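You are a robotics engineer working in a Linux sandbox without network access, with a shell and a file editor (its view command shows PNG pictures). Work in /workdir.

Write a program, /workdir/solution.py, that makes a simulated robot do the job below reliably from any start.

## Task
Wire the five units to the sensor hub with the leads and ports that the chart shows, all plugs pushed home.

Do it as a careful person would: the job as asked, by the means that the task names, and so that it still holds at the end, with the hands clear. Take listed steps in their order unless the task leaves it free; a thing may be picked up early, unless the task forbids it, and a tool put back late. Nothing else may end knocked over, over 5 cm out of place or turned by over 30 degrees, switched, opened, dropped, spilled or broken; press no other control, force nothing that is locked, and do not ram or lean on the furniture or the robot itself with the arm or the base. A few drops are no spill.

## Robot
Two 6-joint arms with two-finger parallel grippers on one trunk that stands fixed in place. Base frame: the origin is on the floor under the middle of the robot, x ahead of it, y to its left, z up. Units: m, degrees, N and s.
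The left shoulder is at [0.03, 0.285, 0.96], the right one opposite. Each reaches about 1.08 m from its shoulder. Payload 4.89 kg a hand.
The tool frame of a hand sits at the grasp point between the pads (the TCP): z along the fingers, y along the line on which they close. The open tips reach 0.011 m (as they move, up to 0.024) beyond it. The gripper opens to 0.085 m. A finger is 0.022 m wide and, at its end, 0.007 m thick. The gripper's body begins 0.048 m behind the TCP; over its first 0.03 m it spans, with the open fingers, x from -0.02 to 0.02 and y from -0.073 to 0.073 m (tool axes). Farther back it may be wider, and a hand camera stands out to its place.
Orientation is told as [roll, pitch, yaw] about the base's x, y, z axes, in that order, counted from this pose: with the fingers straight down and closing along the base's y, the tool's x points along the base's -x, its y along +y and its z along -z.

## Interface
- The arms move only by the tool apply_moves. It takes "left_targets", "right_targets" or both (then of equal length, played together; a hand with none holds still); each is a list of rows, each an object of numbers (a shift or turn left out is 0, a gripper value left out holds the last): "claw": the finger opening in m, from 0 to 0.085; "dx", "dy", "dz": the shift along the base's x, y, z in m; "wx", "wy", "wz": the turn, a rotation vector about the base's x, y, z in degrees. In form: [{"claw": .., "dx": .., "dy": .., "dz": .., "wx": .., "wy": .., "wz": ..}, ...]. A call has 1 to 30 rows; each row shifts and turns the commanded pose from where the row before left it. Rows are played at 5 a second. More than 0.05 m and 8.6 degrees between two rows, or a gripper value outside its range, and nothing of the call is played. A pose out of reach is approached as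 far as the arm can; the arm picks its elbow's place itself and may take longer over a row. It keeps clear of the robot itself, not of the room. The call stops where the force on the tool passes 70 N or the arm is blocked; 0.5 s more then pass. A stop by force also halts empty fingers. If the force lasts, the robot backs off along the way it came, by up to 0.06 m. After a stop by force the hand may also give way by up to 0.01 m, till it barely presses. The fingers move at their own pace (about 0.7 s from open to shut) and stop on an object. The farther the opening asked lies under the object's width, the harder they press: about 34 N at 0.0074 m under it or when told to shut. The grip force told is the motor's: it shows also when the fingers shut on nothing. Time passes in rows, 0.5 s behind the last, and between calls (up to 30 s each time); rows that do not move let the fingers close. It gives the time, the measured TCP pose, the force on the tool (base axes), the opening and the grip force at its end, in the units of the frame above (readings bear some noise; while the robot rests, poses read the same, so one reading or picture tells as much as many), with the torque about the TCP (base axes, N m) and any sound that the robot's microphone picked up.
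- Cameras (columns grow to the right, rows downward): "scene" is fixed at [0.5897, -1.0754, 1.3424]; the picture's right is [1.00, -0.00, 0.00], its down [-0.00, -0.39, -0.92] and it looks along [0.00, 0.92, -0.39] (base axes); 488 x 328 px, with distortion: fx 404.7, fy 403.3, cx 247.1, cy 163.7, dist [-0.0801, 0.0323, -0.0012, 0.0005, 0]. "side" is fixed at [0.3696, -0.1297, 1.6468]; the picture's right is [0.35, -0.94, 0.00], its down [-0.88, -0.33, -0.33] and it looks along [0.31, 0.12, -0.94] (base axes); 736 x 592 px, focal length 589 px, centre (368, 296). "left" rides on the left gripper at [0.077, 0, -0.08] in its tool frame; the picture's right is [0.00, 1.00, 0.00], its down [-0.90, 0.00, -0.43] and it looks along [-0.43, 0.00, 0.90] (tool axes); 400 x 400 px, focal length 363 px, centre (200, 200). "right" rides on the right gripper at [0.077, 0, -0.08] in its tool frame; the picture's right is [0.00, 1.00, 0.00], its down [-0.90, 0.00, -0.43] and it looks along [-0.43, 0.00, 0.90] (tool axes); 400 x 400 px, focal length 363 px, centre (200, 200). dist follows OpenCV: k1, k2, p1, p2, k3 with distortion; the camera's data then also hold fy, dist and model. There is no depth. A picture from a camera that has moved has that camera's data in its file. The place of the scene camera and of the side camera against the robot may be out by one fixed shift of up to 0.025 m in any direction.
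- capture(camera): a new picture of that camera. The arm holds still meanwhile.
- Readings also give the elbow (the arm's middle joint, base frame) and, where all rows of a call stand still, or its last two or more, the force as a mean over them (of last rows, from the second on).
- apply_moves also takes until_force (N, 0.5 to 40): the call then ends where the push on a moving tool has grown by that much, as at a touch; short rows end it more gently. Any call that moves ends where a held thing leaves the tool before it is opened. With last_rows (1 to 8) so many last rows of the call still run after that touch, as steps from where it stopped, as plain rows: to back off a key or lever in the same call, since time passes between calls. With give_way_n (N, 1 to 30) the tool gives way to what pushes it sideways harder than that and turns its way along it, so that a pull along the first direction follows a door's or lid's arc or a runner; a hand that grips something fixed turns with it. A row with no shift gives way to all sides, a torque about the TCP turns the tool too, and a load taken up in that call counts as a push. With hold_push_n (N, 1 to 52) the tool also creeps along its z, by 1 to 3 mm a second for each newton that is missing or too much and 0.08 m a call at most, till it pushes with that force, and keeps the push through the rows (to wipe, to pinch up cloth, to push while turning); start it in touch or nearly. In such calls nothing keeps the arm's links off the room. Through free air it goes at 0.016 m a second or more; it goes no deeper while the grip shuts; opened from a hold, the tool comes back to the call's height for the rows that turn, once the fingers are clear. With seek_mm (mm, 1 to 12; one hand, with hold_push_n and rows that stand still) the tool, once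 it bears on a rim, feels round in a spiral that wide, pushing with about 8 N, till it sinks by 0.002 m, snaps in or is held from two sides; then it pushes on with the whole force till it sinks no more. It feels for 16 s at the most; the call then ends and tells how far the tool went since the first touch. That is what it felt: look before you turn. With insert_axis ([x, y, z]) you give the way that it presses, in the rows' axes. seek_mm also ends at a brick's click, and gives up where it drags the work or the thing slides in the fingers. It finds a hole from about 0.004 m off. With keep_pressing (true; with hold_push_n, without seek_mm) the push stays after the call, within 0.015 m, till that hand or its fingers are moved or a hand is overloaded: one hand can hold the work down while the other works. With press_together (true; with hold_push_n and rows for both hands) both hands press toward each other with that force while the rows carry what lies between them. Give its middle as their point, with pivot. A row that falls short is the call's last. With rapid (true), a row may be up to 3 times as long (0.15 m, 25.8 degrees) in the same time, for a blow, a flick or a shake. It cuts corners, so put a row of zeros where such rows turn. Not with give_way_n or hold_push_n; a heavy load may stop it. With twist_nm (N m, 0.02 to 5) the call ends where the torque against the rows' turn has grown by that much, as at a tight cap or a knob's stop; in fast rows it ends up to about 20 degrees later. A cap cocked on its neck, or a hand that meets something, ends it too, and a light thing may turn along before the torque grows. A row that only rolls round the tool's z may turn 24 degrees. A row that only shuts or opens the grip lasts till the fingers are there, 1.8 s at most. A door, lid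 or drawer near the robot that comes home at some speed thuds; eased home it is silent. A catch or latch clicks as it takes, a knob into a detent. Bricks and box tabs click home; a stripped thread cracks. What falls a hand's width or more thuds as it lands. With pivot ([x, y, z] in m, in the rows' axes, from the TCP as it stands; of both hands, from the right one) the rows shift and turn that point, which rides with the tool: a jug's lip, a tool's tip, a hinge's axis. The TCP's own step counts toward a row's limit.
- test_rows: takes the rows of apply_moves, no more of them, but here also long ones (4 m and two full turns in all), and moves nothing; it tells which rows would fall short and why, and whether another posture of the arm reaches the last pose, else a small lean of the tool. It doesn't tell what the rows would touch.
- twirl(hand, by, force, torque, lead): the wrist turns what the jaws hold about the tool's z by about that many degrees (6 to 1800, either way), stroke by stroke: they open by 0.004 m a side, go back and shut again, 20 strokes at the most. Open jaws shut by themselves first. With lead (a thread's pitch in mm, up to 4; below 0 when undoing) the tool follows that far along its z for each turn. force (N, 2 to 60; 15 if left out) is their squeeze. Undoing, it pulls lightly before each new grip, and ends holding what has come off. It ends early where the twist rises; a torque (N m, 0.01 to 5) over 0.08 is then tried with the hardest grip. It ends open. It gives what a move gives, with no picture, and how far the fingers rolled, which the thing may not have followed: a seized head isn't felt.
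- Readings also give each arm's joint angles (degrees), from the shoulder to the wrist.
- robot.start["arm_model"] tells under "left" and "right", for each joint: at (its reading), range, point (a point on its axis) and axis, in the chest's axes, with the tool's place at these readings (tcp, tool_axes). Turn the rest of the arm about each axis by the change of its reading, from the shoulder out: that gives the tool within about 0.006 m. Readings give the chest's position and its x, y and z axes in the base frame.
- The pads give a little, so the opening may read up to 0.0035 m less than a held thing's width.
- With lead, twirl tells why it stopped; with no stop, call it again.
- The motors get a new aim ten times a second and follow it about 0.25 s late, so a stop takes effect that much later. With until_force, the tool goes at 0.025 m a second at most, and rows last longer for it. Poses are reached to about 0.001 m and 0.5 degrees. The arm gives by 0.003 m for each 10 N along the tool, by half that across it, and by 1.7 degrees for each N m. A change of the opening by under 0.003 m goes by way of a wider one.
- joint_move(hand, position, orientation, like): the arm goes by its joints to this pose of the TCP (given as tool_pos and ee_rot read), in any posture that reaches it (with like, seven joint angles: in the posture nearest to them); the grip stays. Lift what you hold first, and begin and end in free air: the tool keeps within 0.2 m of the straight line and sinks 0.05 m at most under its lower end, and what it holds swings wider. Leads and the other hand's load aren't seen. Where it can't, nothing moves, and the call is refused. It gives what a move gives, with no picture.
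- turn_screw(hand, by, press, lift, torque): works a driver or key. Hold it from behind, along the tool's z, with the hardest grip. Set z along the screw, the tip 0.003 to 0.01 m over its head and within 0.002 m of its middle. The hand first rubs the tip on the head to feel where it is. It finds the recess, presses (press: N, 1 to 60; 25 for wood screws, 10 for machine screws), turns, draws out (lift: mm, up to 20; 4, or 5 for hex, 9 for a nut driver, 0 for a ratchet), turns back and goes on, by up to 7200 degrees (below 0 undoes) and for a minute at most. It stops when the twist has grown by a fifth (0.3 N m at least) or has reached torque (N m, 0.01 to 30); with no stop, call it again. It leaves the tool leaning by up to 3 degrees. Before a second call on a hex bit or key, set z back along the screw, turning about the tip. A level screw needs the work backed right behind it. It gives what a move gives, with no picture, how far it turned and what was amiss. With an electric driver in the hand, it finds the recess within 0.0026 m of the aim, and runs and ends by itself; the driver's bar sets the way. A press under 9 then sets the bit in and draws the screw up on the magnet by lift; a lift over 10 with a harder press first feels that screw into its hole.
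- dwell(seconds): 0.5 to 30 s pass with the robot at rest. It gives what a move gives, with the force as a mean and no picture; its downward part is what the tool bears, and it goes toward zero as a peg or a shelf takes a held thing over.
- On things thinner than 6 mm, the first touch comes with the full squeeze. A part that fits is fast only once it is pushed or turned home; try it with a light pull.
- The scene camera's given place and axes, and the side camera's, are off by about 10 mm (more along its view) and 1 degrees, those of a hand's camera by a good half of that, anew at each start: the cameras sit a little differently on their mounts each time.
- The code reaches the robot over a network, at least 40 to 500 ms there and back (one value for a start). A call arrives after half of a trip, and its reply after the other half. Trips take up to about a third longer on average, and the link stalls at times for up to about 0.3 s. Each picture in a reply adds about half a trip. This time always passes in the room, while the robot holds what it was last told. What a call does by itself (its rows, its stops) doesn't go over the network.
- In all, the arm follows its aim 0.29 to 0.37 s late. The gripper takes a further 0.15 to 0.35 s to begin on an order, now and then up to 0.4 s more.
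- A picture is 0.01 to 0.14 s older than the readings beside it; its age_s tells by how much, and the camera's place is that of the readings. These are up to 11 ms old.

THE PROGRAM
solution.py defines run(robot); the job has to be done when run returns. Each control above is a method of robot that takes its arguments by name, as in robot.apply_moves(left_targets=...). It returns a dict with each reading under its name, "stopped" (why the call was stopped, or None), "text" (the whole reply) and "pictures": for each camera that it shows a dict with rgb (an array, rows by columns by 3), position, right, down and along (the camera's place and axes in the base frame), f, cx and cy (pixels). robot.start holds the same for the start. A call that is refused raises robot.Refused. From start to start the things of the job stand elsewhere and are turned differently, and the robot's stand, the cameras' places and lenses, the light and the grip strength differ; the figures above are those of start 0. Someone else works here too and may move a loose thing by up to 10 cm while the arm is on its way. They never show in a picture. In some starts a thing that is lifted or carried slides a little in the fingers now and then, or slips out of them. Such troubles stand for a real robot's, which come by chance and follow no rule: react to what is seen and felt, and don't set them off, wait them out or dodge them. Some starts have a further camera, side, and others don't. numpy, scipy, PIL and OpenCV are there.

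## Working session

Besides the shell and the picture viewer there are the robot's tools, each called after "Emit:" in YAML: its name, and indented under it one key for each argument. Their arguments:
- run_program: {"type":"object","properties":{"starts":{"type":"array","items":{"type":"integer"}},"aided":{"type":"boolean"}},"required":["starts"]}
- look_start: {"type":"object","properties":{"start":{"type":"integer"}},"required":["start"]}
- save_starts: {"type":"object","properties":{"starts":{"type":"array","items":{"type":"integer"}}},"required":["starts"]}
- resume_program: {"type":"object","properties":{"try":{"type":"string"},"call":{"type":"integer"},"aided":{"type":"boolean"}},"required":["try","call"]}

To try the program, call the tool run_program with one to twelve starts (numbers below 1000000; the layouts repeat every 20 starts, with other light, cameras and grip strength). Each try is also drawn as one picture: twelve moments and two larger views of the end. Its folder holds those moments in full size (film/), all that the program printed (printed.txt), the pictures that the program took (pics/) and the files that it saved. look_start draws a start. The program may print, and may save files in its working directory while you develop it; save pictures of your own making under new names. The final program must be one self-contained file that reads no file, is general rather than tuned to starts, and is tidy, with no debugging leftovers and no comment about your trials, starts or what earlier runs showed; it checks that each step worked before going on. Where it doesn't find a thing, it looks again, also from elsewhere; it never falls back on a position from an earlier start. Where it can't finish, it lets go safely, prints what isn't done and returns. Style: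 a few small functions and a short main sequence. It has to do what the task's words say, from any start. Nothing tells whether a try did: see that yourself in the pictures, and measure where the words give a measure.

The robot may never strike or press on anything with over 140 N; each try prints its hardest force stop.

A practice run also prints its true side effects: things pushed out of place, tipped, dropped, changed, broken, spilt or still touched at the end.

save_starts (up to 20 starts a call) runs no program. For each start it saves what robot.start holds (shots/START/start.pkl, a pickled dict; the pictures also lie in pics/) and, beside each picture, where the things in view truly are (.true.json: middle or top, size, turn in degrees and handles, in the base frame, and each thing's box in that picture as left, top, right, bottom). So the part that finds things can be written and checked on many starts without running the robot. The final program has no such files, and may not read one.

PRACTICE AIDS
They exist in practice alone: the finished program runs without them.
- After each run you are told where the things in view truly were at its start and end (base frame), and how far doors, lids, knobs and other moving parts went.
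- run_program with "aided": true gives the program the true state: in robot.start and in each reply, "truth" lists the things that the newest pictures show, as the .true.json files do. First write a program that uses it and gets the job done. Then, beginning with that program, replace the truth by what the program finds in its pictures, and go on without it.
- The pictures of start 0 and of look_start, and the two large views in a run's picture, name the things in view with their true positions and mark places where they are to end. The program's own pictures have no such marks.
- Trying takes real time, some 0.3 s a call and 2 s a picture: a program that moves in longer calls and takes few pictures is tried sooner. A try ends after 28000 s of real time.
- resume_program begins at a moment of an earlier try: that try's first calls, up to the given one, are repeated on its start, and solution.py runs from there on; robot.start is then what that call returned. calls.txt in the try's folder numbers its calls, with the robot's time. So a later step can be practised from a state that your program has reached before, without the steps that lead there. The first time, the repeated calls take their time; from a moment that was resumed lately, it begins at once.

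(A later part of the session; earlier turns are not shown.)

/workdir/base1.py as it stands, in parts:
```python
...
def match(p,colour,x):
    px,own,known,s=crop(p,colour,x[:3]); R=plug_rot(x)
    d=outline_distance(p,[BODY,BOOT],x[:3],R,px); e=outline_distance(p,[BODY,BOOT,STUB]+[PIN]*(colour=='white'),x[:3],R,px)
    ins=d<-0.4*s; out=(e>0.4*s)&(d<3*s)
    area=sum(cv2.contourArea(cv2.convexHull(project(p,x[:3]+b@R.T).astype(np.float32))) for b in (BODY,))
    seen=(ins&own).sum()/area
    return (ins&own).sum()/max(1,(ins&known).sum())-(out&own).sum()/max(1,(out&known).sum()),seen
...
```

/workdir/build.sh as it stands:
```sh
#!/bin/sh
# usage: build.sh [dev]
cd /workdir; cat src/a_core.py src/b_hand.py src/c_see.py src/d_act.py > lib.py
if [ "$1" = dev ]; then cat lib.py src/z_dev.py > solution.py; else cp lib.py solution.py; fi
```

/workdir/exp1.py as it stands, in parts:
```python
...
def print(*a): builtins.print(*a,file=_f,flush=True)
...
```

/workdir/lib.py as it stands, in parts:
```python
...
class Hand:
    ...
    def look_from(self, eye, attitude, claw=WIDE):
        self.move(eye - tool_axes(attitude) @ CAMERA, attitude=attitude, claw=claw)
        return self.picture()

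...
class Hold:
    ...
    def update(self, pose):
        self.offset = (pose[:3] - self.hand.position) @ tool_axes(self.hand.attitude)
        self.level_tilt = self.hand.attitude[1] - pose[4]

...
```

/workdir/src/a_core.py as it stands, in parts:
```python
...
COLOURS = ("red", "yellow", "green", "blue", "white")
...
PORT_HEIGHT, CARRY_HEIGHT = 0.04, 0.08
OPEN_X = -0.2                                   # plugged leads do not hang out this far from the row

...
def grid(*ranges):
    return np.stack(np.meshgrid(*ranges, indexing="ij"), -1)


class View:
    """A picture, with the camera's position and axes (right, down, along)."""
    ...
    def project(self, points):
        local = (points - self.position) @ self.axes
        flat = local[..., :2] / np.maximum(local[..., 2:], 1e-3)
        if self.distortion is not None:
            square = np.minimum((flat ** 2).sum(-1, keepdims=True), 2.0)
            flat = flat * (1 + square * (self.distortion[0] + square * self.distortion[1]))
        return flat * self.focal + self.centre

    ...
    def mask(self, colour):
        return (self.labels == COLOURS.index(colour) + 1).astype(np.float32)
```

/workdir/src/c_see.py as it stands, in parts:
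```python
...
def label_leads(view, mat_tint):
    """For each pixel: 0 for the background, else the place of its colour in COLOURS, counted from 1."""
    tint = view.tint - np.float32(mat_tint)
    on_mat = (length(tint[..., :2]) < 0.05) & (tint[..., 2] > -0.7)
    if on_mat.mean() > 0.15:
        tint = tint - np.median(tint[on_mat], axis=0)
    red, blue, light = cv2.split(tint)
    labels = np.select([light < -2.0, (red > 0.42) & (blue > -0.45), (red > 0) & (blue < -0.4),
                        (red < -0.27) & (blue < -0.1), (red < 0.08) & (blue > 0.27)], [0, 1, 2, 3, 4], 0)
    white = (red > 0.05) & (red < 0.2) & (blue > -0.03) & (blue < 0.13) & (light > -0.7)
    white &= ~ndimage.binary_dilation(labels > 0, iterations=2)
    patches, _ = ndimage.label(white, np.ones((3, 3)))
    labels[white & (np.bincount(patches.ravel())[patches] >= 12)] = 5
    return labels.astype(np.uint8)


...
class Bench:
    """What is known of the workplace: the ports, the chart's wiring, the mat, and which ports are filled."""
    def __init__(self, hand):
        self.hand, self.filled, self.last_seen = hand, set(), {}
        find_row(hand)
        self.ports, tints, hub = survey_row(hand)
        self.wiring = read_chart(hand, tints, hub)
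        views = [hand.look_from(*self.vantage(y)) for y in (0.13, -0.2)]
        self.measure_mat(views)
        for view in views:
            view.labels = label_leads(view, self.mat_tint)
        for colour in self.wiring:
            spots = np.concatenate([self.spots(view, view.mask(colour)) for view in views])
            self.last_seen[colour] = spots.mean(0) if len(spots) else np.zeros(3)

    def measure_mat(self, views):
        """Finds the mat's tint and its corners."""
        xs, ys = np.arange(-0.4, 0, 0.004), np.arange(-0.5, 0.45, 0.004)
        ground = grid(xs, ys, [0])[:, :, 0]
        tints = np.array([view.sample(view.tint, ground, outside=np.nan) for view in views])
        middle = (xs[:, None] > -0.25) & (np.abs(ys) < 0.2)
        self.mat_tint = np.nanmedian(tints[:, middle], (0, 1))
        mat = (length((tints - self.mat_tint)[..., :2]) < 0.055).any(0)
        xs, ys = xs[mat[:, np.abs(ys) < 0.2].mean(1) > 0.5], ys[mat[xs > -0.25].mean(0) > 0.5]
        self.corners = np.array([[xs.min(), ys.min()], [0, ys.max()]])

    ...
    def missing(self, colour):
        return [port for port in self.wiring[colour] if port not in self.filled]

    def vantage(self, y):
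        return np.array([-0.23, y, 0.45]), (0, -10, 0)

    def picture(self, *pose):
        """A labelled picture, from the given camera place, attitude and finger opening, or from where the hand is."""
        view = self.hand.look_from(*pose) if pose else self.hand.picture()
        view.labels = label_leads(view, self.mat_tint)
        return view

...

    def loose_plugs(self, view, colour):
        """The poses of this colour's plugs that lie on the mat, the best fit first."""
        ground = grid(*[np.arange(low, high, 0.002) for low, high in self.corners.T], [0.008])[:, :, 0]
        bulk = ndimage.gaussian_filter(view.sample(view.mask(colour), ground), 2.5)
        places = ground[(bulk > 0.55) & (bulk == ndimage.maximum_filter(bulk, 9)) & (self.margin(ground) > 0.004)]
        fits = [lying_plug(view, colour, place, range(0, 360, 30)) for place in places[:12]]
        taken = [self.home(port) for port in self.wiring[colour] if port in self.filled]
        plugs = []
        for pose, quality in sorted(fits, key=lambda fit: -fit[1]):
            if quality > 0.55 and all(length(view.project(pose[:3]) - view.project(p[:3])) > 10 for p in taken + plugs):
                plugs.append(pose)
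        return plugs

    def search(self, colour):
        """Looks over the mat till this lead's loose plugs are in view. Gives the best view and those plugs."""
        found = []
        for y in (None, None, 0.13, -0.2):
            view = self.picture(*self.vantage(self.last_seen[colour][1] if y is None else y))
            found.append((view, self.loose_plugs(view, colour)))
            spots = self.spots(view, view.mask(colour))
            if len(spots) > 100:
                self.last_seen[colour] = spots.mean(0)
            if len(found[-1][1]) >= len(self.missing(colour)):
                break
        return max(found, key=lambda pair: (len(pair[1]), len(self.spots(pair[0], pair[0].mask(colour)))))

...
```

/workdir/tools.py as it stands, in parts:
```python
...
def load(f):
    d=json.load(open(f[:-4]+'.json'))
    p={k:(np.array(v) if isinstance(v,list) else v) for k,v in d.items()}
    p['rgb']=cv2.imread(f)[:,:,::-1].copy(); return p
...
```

View /workdir/runs/006_start0/film.png

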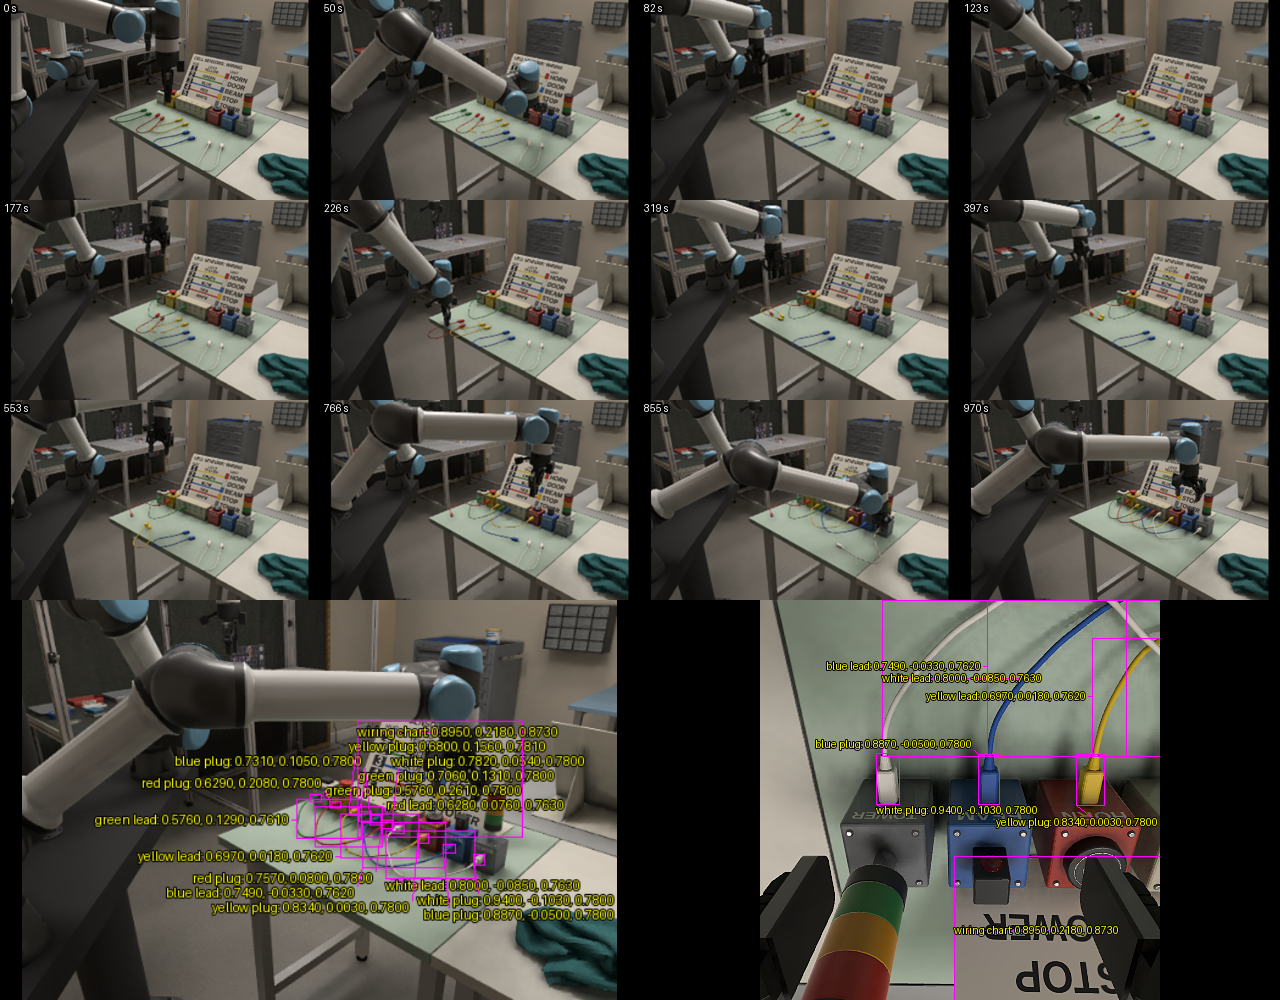

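```bash
cd /workdir && cat > summ.py <<'E'
import sys,re,glob
def summ(d):
    L=open(d+'/log.txt').read().split('\n'); out=[]; 
    for i,l in enumerate(L):
        s=l.strip()
        m=re.match(r'\[(\d+)s c(\d+)\] (\w+) (.*)',s)
        if m:
            t,c,n,a=m.groups()
            if n=='wire_lead': out.append(f'\n  {t}s {a.split()[1].upper()}:')
            elif n=='connect': out.append(f'C{a.split()[-1]}@{c}')
            elif n=='pull_out': out.append(f'P@{c}')
            elif n=='inspect_ports': out.append(f'\n  {t}s INSPECT@{c}')
            elif n=='push_home': out.append('h')
            elif n=='take_cable': out.append('t')
            elif n not in('insert','take_plug'): out.append(n+'@'+c)
        elif s.startswith('clutter'):
            v=int(s.split()[-1]); 
            if v>8: out.append(f'clut{v}')
        elif s.startswith('= False') : out.append('F'+str((len(l)-len(s))//2))
        elif s.startswith('still_there') and s.endswith('False'): out.append('GONE')
        elif s.startswith('recheck') and s.endswith('False'): out.append('BADHOLD')
        elif s.startswith('seek'): out.append('SEEK')
        elif s.startswith('HEARD'): out.append(s)
        elif s.startswith('seating'):
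            g,c=map(float,s.split('= (')[1].strip(')').split()); out.append(f'{g*1000:.1f}/{c:.2f}')
        elif s.startswith('search'):
            out.append('s%d'%s.split('=')[1].count('['))
        elif s.startswith('mv') and 'stopped' in s and 'changed by as much' not in s: out.append('STOP:'+s[s.index('stopped'):][:80])
        elif s.startswith('mv') and 'stopped' not in s:
            e=[float(x) for x in s.split('err [')[1].split(']')[0].split()]
            if max(map(abs,e))>5: out.append(f'SHORT{s.split()[1]}{e}')
        elif s.startswith(('END','Traceback','NOTE')): out.append('\n  '+s.replace('np.int64','')[:120] if s[0]!='N' else s[5:])
    print(d,' '.join(out))
for a in sys.argv[1:]:
    for d in sorted(glob.glob(f'runs/{a}*')): summ(d)
E
python3 summ.py 006
```

```text
runs/006_start0 
  73s GREEN: s2 P@37 t s2 C0@51 h s1 C3@67 h 
  174s RED: s2 P@83 t s2 P@97 t s2 C1@111 h s1 C5@127 clut192 F1 P@129 t s1 C5@143 clut152 F1 P@145 t F2 s1 C5@157 clut139 F1 P@159 t F2 s1 C5@171 clut134 F1 P@173 t F2 s1 C5@185 clut129 F1 P@187 t F2 s1 C5@199 clut132 F1 P@201 t F2 s1 C5@210 clut126 F1 P@212 t F2 
  514s YELLOW: s2 P@224 t s2 P@238 t s2 C2@252 h s1 C7@268 F1 P@268 t s1 C7@282 h 
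  693s BLUE: s2 P@298 t s2 C4@312 h s1 C8@328 h 
  794s WHITE: s2 P@344 t s2 C9@358 h s1 C6@374 h 
  895s INSPECT@388 0.2/0.87 0.0/0.88 0.0/0.87 0.0/0.86 0.4/0.82 0.0/0.86 0.0/0.90 -0.4/0.75 0.0/0.69 
  912s GREEN: 
  912s RED: s1 C5@400 h 
  952s YELLOW: 
  952s BLUE: 
  952s WHITE: 
  952s INSPECT@414 1.0/0.88 0.2/0.89 0.2/0.86 0.4/0.86 0.4/0.82 0.2/0.86 0.4/0.90 0.2/0.89 -0.2/0.75 0.2/0.71 
  END 969.2 424 {(0), (1), (2), (3), (4), (5), (6), (7), (8), (9)}
runs/006_start4 
  65s WHITE: s2 P@37 t s2 C9@51 h s1 C6@67 h 
  155s GREEN: s2 P@83 t s2 C0@97 h s1 C3@113 h 
  249s RED: s2 P@129 t s2 P@143 t s2 C1@157 h s1 C5@173 clut199 F1 P@175 t s1 C5@189 clut169 F1 P@191 s1 C5@193 clut166 F1 P@195 s1 C5@197 clut164 F1 P@199 s1 C5@201 clut159 F1 P@203 s1 C5@205 clut145 F1 P@207 s1 C5@209 clut161 F1 P@211 
  430s YELLOW: s1 C2@219 clut402 F1 P@221 t s2 P@235 t s2 C2@249 h s1 C7@265 h 
  563s BLUE: s2 P@281 t s2 C8@295 h s1 C4@311 h 
  660s INSPECT@325 -0.2/0.87 0.2/0.88 -0.0/0.86 0.4/0.86 1.0/0.83 0.4/0.86 0.2/0.90 0.2/0.75 0.2/0.69 
  674s GREEN: 
  674s RED: s1 C5@337 h 
  707s YELLOW: 
  707s BLUE: 
  707s WHITE: 
  707s INSPECT@351 0.4/0.87 0.4/0.88 0.2/0.86 0.4/0.85 1.2/0.82 0.0/0.86 0.2/0.90 0.4/0.89 0.4/0.75 0.2/0.72 
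  END 721.6 361 {(0), (1), (2), (3), (4), (5), (6), (7), (8), (9)}
runs/006_start6 
  68s GREEN: s2 P@37 t s2 P@51 t s2 C0@65 h s1 C3@81 clut47 F1 P@83 t F2 s1 C3@92 clut48 F1 P@94 t F2 s1 C3@103 clut50 F1 P@105 t F2 s1 C3@117 clut52 F1 P@119 t F2 s1 C3@131 clut59 F1 P@133 t F2 s1 C3@142 clut59 F1 P@144 t F2 s1 C3@156 clut80 F1 P@158 t F2 
  325s RED: s2 P@170 t s2 P@184 t s2 C1@198 h s1 C5@214 h 
  450s YELLOW: s2 P@230 t s2 P@244 t s2 C2@258 h s1 C7@274 h 
  577s BLUE: s2 P@290 t s2 P@304 t s2 C4@318 h s1 C8@334 h 
  707s WHITE: s2 P@350 t s2 C9@364 h s1 C6@380 h 
  806s INSPECT@394 1.0/0.87 0.4/0.89 0.4/0.87 0.2/0.83 -0.4/0.87 1.4/0.90 0.4/0.89 -0.2/0.77 0.2/0.71 
  822s GREEN: s1 C3@406 clut176 F1 P@408 t s1 C3@422 h 
  889s RED: 
  889s YELLOW: 
  889s BLUE: 
  889s WHITE: 
  889s INSPECT@436 -1.0/0.87 0.2/0.89 0.4/0.87 0.2/0.86 0.2/0.83 -0.2/0.87 1.2/0.90 0.6/0.89 0.0/0.76 0.4/0.71 
  END 904.2 446 {(0), (1), (2), (3), (4), (5), (6), (7), (8), (9)}
runs/006_start7 
  67s GREEN: s2 P@37 t s2 C0@51 h s1 C3@67 h 
  166s RED: s2 P@83 t s2 P@97 t s2 C1@111 h s1 C5@127 clut241 F1 P@129 t F2 s1 C5@139 clut226 F1 P@141 t s1 C5@155 clut230 F1 P@157 t s1 C5@171 clut259 F1 P@173 t s1 C5@187 h 
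  423s YELLOW: s2 C2@203 clut79 F1 C7@205 clut84 F1 P@207 t s2 C2@221 h s1 C7@237 h 
  528s BLUE: s2 P@253 t s2 C4@267 h s1 C8@283 h 
  628s WHITE: SHORTc298[11.8, 7.3, -19.3] s2 P@299 t s2 C9@313 h s1 C6@329 h 
  724s INSPECT@343 -0.2/0.86 0.0/0.89 0.4/0.86 -0.2/0.86 0.6/0.82 -0.2/0.86 0.4/0.90 0.0/0.88 0.4/0.75 -0.2/0.72 
  END 739.7 353 {(0), (1), (2), (3), (4), (5), (6), (7), (8), (9)}
```

```bash
cd /workdir && cat mont.py tools.py; cat > show.py <<'E'
import sys,glob,numpy as np,cv2,pickle
from PIL import Image, ImageDraw
def show(items,cols=4,path='v/a.png',size=400):
    ims=[]
    for d,n in items:
        im=Image.open(glob.glob(f'runs/{d}/pics/{n:03d}_right.png')[0]).convert('RGB').rotate(180).resize((size,size))
        ImageDraw.Draw(im).text((3,3),f'{d} {n}',fill=(255,0,255)); ims.append(im)
    rows=(len(ims)+cols-1)//cols
    M=Image.new('RGB',(size*cols,size*rows))
    for i,im in enumerate(ims): M.paste(im,(size*(i%cols),size*(i//cols)))
    M.save(path)
if __name__=='__main__':
    items=[]
    for a in sys.argv[1:]:
        d,ns=a.split(':'); r,s=d.split('_')
        items+=[(f'{r}_start{s}',int(n)) for n in ns.split(',')]
    show(items)
E
python3 show.py 006_0:83,97,111,127,129,143,145,157 006_6:81,83,85,87; grep -n -A12 'c145\] pull_out' runs/006_start0/log.txt | cut -c1-200
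```

```text
import cv2, numpy as np
def mont(ims, cols, path, labels=None):
    h=max(i.shape[0] for i in ims); w=max(i.shape[1] for i in ims)
    rows=(len(ims)+cols-1)//cols
    out=np.zeros((rows*h,cols*w,3),np.uint8)
    for k,i in enumerate(ims):
        if i.ndim==2: i=cv2.cvtColor(i,cv2.COLOR_GRAY2BGR)
        r,c=divmod(k,cols); out[r*h:r*h+i.shape[0],c*w:c*w+i.shape[1]]=i
        if labels: cv2.putText(out,str(labels[k]),(c*w+4,r*h+16),0,0.55,(0,255,255),1,cv2.LINE_AA)
    cv2.imwrite(path,out)
import cv2, numpy as np, json, glob, pickle
from mont import mont
def load(f):
    d=json.load(open(f[:-4]+'.json'))
    p={k:(np.array(v) if isinstance(v,list) else v) for k,v in d.items()}
    p['rgb']=cv2.imread(f)[:,:,::-1].copy(); return p
def Rc(p): return np.array([p['right'],p['down'],p['along']]).T
def ray(p,uv):
    d=Rc(p)@np.array([(uv[0]-p['cx'])/p['f'],(uv[1]-p['cy'])/p['f'],1]); return d/np.linalg.norm(d)
def proj(p,X):
    c=(np.asarray(X)-p['position'])@Rc(p); return c[...,:2]/c[...,2:]*p['f']+[p['cx'],p['cy']]
def tri(obs):
    A=np.zeros((3,3));b=np.zeros(3)
    for p,uv in obs:
        d=ray(p,uv);M=np.eye(3)-np.outer(d,d);A+=M;b+=M@p['position']
    X=np.linalg.solve(A,b); return X,[np.round(proj(p,X)-uv,1) for p,uv in obs]
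def onz(p,uv,z):
    d=ray(p,uv); return p['position']+d*(z-p['position'][2])/d[2]
171:  [318s c145] pull_out B V143 red ([-0.2069, 0.2274, 0.007, 251.6667, 0.0])
172-    open_place B V143 red [[-0.2069, 0.2274, 0.007, 251.6667, 0.0]] = ([-0.21, 0.0774, 0.007] 28.33)
173-    [326s c147] take_cable B red [-0.2009, 0.246, 0.003, 69.8822] 69.88
174-      mv c148 to [-0.2009, 0.246, 0.0735] err [-0.4  0.1 -0.4] att [70.2 -0.  -0.4] F [-0.2  0.1  1.1] op 0.0164  
175-      still_there V149 red [-0.2009, 0.246, 0.003, 69.8822] 69.88 = True
176-      mv c150 to [-0.2009, 0.246, 0.0295] err [0.1 0.5 0.1] att [70.2 -0.  -0.4] F [0.1 0.4 0. ] op 0.0164  
177-      mv c151 to [-0.2009, 0.246, 0.0215] err [ 0.6 -0.3  2.5] att [70.2 -0.  -0.4] F [0.2 0.2 0.5] op 0.0164  stopped in row 7 (right hand): the force on the tool changed by as much as was asked;
178-      mv c152 to [-0.2002, 0.2457, 0.0245] err [ 0.   0.  -0.5] att [70.2 -0.  -0.4] F [-0.9  0.4  0. ] op 0.0164  
179-      grip c153 0.0 -> 0.014 33.7 F [0.2 0.1 0.8]  
180-    = False
181-    grip c154 0.023 -> 0.0228 0.0 F [-0.4 -0.4  0.4]  
182-    mv c155 to [-0.2002, 0.246, 0.0942] err [-0.4  0.   0.6] att [70.2 -0.  -0.4] F [ 0.1 -0.6  0.9] op 0.0228  
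183-  = NoneTraceback (most recent call last):
  File "/workdir/show.py", line 17, in <module>
    show(items)
    ~~~~^^^^^^^
  File "/workdir/show.py", line 6, in show
    im=Image.open(glob.glob(f'runs/{d}/pics/{n:03d}_right.png')[0]).convert('RGB').rotate(180).resize((size,size))
                  ~~~~~~~~~~~~~~~~~~~~~~~~~~~~~~~~~~~~~~~~~~~~~^^^
IndexError: list index out of range
```

View /workdir/v/a.png

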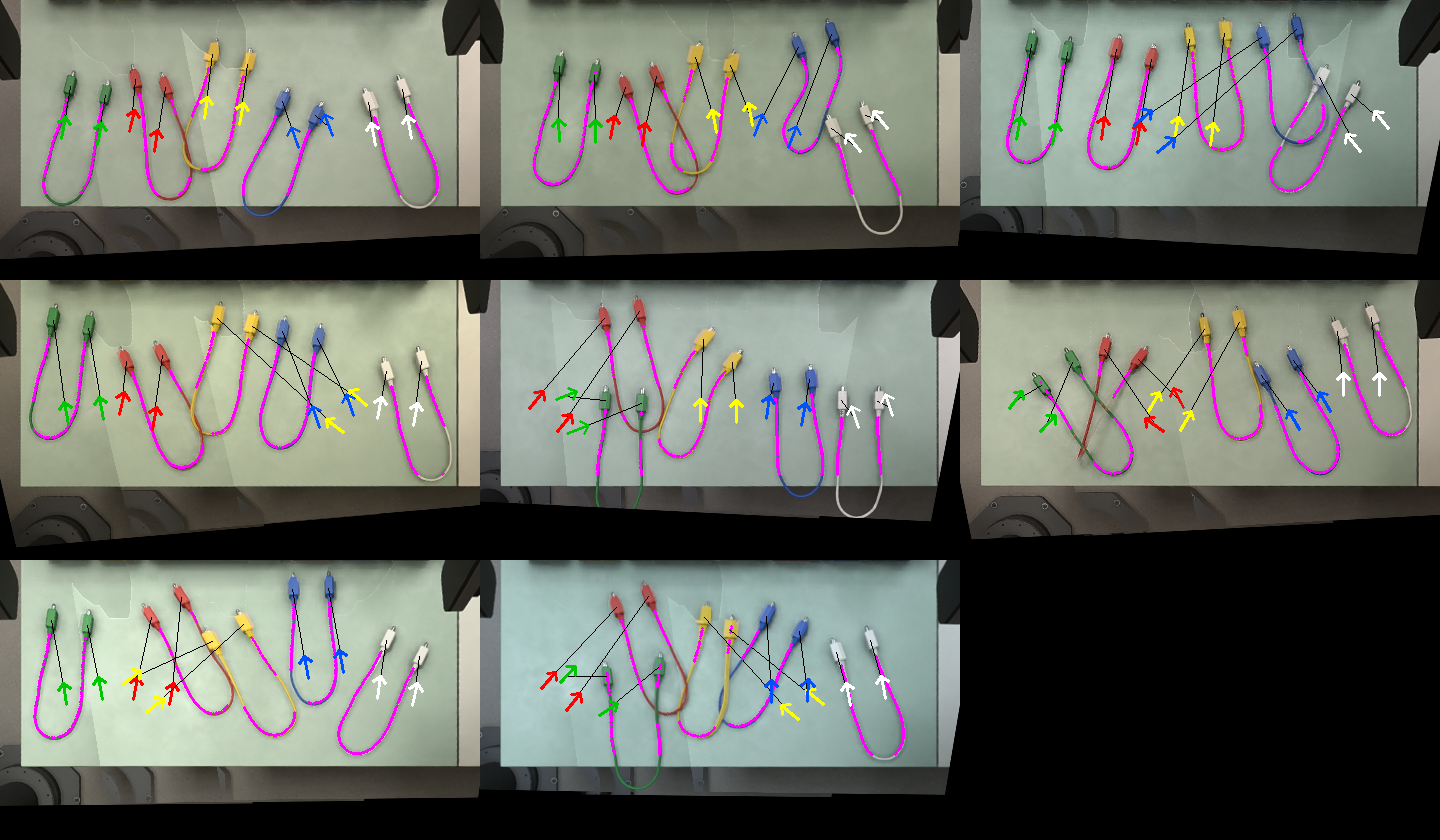

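```bash
cd /workdir && ls runs/006_start0 runs/006_start0/pics | head -80 | tr '\n' ' '; ls runs/006_start0/pics | wc -l; ls runs/006_start0/pics | tail -30 | tr '\n' ' '; du -sh runs; df -h . | tail -1
```

```text
runs/006_start0: calls.txt film film.png log.pkl log.txt pics printed.txt solution.py  runs/006_start0/pics: 000_left.json 000_left.png 000_right.json 000_right.png 000_scene.json 000_scene.png 000_side.json 000_side.png 004_right.json 004_right.png 006_right.json 006_right.png 009_right.json 009_right.png 011_right.json 011_right.png 014_right.json 014_right.png 016_right.json 016_right.png 019_right.json 019_right.png 021_right.json 021_right.png 024_right.json 024_right.png 026_right.json 026_right.png 029_right.json 029_right.png 031_right.json 031_right.png 034_right.json 034_right.png 036_right.json 036_right.png 039_right.json 039_right.png 041_right.json 041_right.png 044_right.json 044_right.png 046_right.json 046_right.png 049_right.json 049_right.png 051_right.json 051_right.png 064_right.json 064_right.png 067_right.json 067_right.png 070_right.json 070_right.png 077_right.json 077_right.png 085_right.json 085_right.png 087_right.json 087_right.png 090_right.json 090_right.png 097_right.json 097_right.png 105_right.json 105_right.png 107_right.json 107_right.png 109_right.json 246
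434_right.json 434_right.png 440_right.json 440_right.png 443_right.json 443_right.png 445_right.json 445_right.png 447_right.json 447_right.png 449_right.json 449_right.png 451_right.json 451_right.png 453_right.json 453_right.png 455_right.json 455_right.png 461_right.json 461_right.png 468_right.json 468_right.png 470_right.json 470_right.png 472_right.json 472_right.png 474_right.json 474_right.png 476_right.json 476_right.png 615M	runs
/dev/vda        252G  2.1G   80G   3% /
```

```bash
cd /workdir && head -12 runs/006_start0/calls.txt; cat > show.py <<'E'
import sys,glob,numpy as np,cv2,pickle,functools
from PIL import Image, ImageDraw
@functools.lru_cache(None)
def index(d):
    P=pickle.load(open(f'runs/{d}/log.pkl','rb')); F=sorted(glob.glob(f'runs/{d}/pics/*_right.png'),key=lambda f:int(f.split('/')[-1].split('_')[0]))[1:]
    assert len(F)==len(P['views']),(len(F),len(P['views']))
    return {v['n']:(v,f) for v,f in zip(P['views'],F)},P
def view(d,n):
    import lib
    v,f=index(d)[0][n]
    V=lib.View(dict(rgb=np.array(Image.open(f).convert('RGB')),position=v['position'],right=v['axes'][:,0],down=v['axes'][:,1],along=v['axes'][:,2],f=v['focal'][0],fy=v['focal'][1],cx=v['centre'][0],cy=v['centre'][1]))
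    b=index(d)[1]['bench']
    if b and 'mat_tint' in b: V.labels=lib.label_leads(V,b['mat_tint'])
    V.info=v; return V
def bench(d):
    import lib
    b=lib.Bench.__new__(lib.Bench); b.__dict__.update(pickle.loads(pickle.dumps(index(d)[1]['bench']))); return b
def sheet(ims,labels,cols=4,path='v/a.png',size=400):
    rows=(len(ims)+cols-1)//cols
    M=Image.new('RGB',(size*cols,size*rows))
    for i,(im,l) in enumerate(zip(ims,labels)):
        im=Image.fromarray(np.ascontiguousarray(im)).rotate(180).resize((size,size)); ImageDraw.Draw(im).text((3,3),l,fill=(255,0,255))
        M.paste(im,(size*(i%cols),size*(i//cols)))
    M.save(path)
def parse(args):
    items=[]
    for a in args:
        d,ns=a.split(':'); r,s=d.split('_'); d=f'{r}_start{s}'
        for n in ns.split(','):
            if '-' in n: lo,hi=map(int,n.split('-')); items+=[(d,k) for k in index(d)[0] if lo<=k<=hi]
            else: items.append((d,int(n)))
    return items
if __name__=='__main__':
    items=parse(sys.argv[1:])
    sheet([np.array(Image.open(index(d)[0][n][1]).convert('RGB')) for d,n in items],[f'{d} {n}' for d,n in items],cols=4 if len(items)<=12 else 5,size=360 if len(items)<=12 else 300)
E
python3 show.py 006_0:83,97,111,127,129,143,145,157 006_6:81,83,85,87
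```

```text
1 3.5 s apply_moves
2 9.6 s apply_moves
3 10.0 s capture
4 13.2 s apply_moves
5 13.6 s capture
6 20.6 s apply_moves
7 21.0 s capture
8 23.9 s apply_moves
9 24.3 s capture
10 27.2 s apply_moves
11 27.6 s capture
12 30.4 s apply_moves
```

View /workdir/v/a.png

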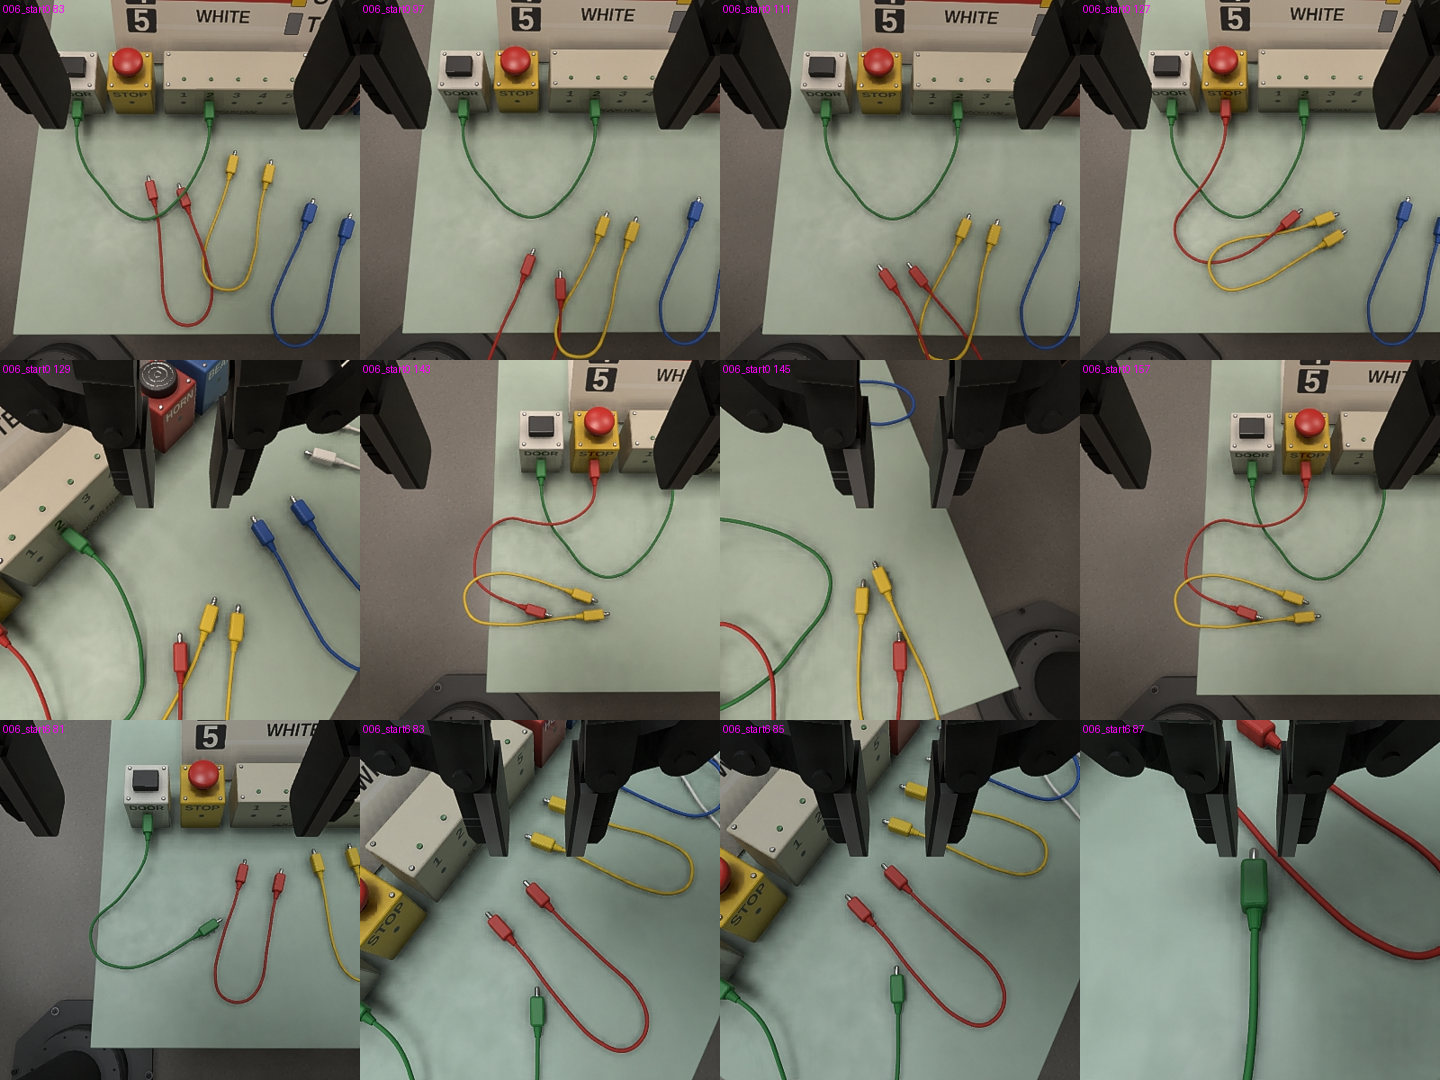

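```bash
cd /workdir && python3 show.py 006_4:129,143,157,173,189,219,235,249 006_7:83,97,111,127,139,155,171,187,203,221 006_6:37,51
```

```text
(no output)
```

View /workdir/v/a.png

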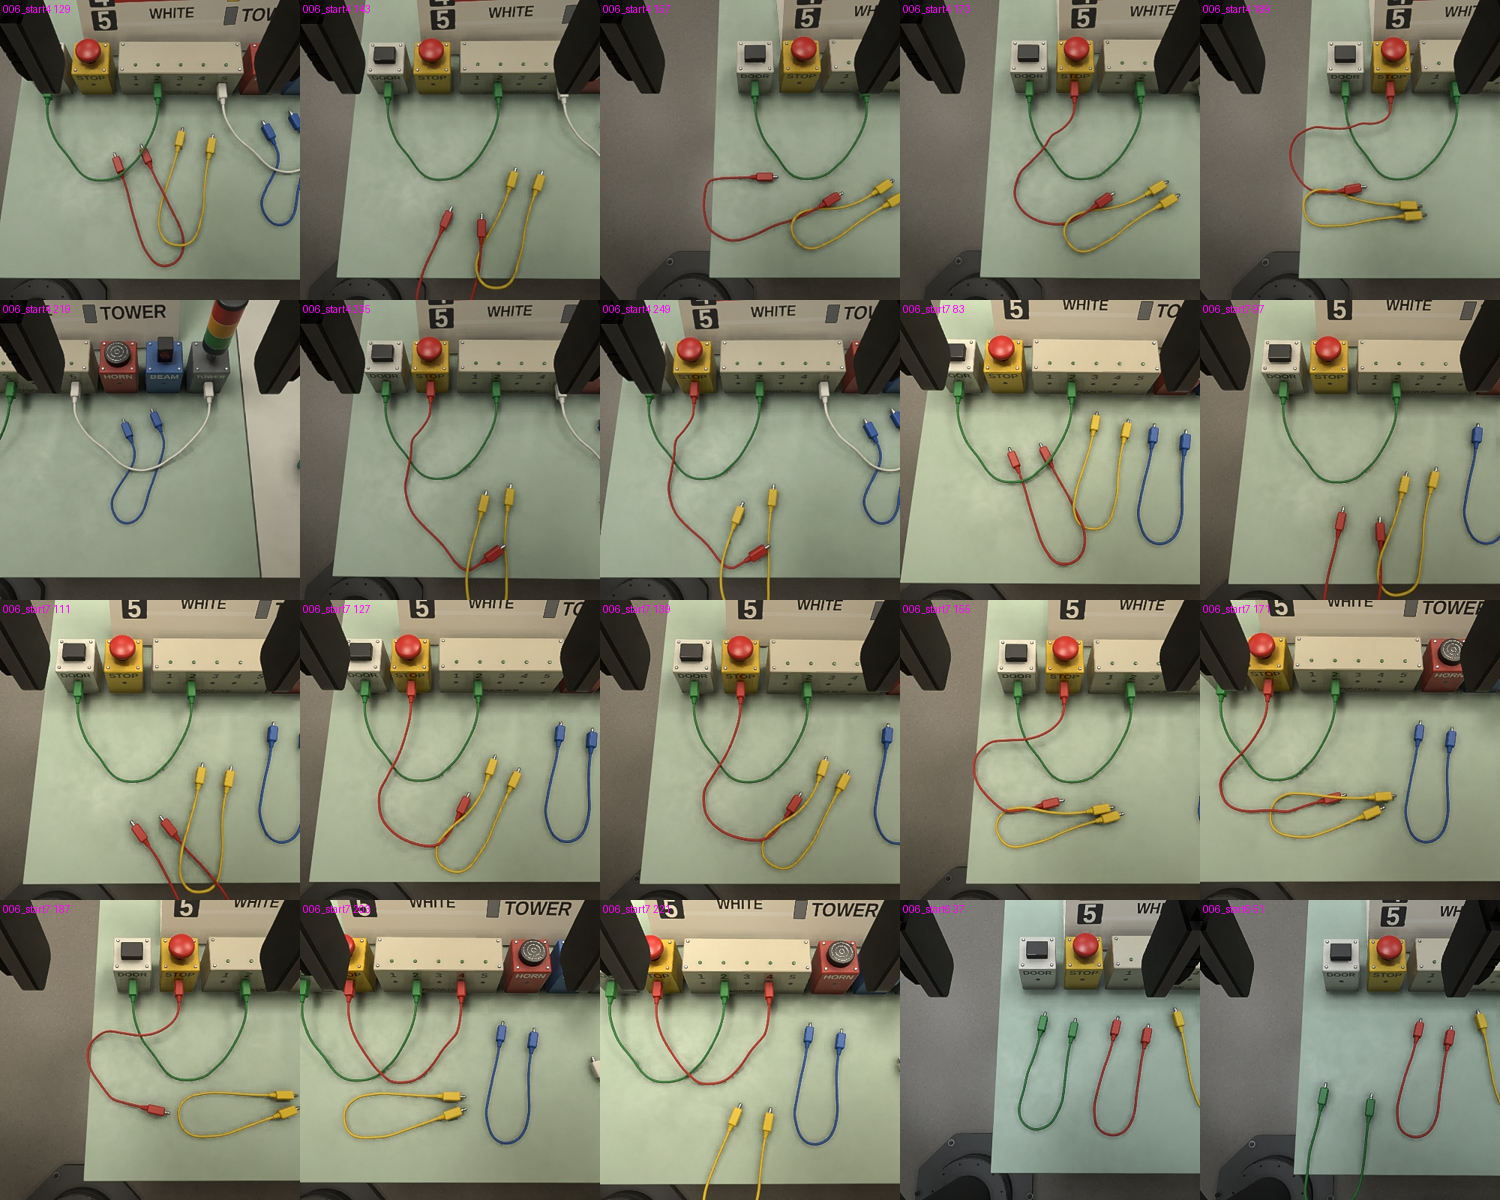

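```bash
cd /workdir
python3 - <<'E'
import re
p='src/c_see.py'; s=open(p).read()
s=s.replace('''    white &= ~ndimage.binary_dilation(labels > 0, iterations=2)
    patches, _ = ndimage.label(white, np.ones((3, 3)))
    labels[white & (np.bincount(patches.ravel())[patches] >= 12)] = 5
    return labels.astype(np.uint8)
''','''    labels[pieces(white & ~ndimage.binary_dilation(labels > 0, iterations=2)) > 0] = 5
    return labels.astype(np.uint8)


def pieces(mask):
    """Numbers the connected pieces of a mask, leaving specks out."""
    numbers, _ = ndimage.label(mask, np.ones((3, 3)))
    return numbers * (np.bincount(numbers.ravel())[numbers] >= 12)
''')
a=s.index("        views = [hand.look_from(*self.vantage(y)) for y in (0.13, -0.2)]"); b=s.index("    def measure_mat")
s=s[:a]+'''        self.measure_mat([hand.look_from(*self.vantage(y)) for y in MAT_HALVES])

'''+s[b:]
s=s.replace("        for y in (None, None, 0.13, -0.2):","        for y in (None, None, *MAT_HALVES):")
s=s.replace("self.hand, self.filled, self.last_seen = hand, set(), {}","self.hand, self.filled, self.last_seen = hand, set(), dict.fromkeys(COLOURS, np.zeros(3))")
s=s.replace('''    def loose_plugs(self''','''    def lies_under(self, view, colour):
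        """Whether another loose lead lies across this one, and so cuts it in the picture."""
        mat = np.zeros(view.labels.shape, np.uint8)
        corners = grid(*self.corners.T, [0]).reshape(-1, 3)
        cv2.fillConvexPoly(mat, cv2.convexHull(view.project(corners).astype(np.int32)), 1)
        own = pieces(view.mask(colour) * mat)
        others = sum(pieces(view.mask(c) * mat) for c in COLOURS if c != colour and self.missing(c))
        return len(set(own[ndimage.binary_dilation(others + 0 * own, iterations=4)]) - {0}) > 1

    def loose_plugs(self''')
open(p,'w').write(s)

p='src/a_core.py'; s=open(p).read()
s=s.replace('''OPEN_X = -0.2 ''','''MAT_HALVES = (0.13, -0.2)                       # two looks from these places along the row cover the mat
OPEN_X = -0.2 ''')
open(p,'w').write(s)
E
./build.sh; cat > t7.py <<'E'
import show,lib,sys,numpy as np
for d,n,filled in [('006_start0',83,{0,3}),('006_start0',97,{0,3}),('006_start0',127,{0,1,3}),('006_start0',33,set()),('006_start0',35,set()),('006_start4',33,set()),('006_start4',35,set()),('006_start4',129,{0,3,6,9}),('006_start6',33,set()),('006_start6',35,set()),('006_start7',33,set()),('006_start7',35,set()),('006_start7',83,{0,3})]:
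    b=show.bench(d); b.filled=filled; v=show.view(d,n)
    print(d,n,[c for c in lib.COLOURS if b.missing(c) and b.lies_under(v,c)])
E
python3 t7.py
```

```text
006_start0 83 ['red', 'yellow']
006_start0 97 ['yellow']
006_start0 127 ['red', 'yellow']
006_start0 33 ['red', 'yellow']
006_start0 35 []
006_start4 33 ['red', 'yellow']
006_start4 35 ['red', 'yellow']
006_start4 129 ['red', 'yellow']
006_start6 33 []
006_start6 35 ['white']
006_start7 33 ['red', 'yellow']
006_start7 35 ['yellow']
006_start7 83 ['red', 'yellow']
```

```bash
cd /workdir && cat > t8.py <<'E'
import show,lib,sys,numpy as np,cv2
PAL=np.array([[0,0,0],[255,0,0],[255,255,0],[0,200,0],[60,90,255],[255,255,255]],np.uint8)
ims=[];L=[]
for d,n in [('006_start0',83),('006_start4',33),('006_start7',33),('006_start6',35)]:
    v=show.view(d,n); b=show.bench(d)
    c=v.project(np.array([-0.2,0.06 if d[-1]!='6' else -0.22,0])).astype(int)
    sl=np.s_[max(c[1]-60,0):max(c[1]-60,0)+120,max(c[0]-60,0):max(c[0]-60,0)+120]
    ims+=[cv2.resize(v.rgb[sl],None,fx=3,fy=3,interpolation=0),cv2.resize(PAL[v.labels][sl],None,fx=3,fy=3,interpolation=0)];L+=[f'{d} {n}','']
show.sheet(ims,L,size=360)
E
python3 t8.py
```

```text
(no output)
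```

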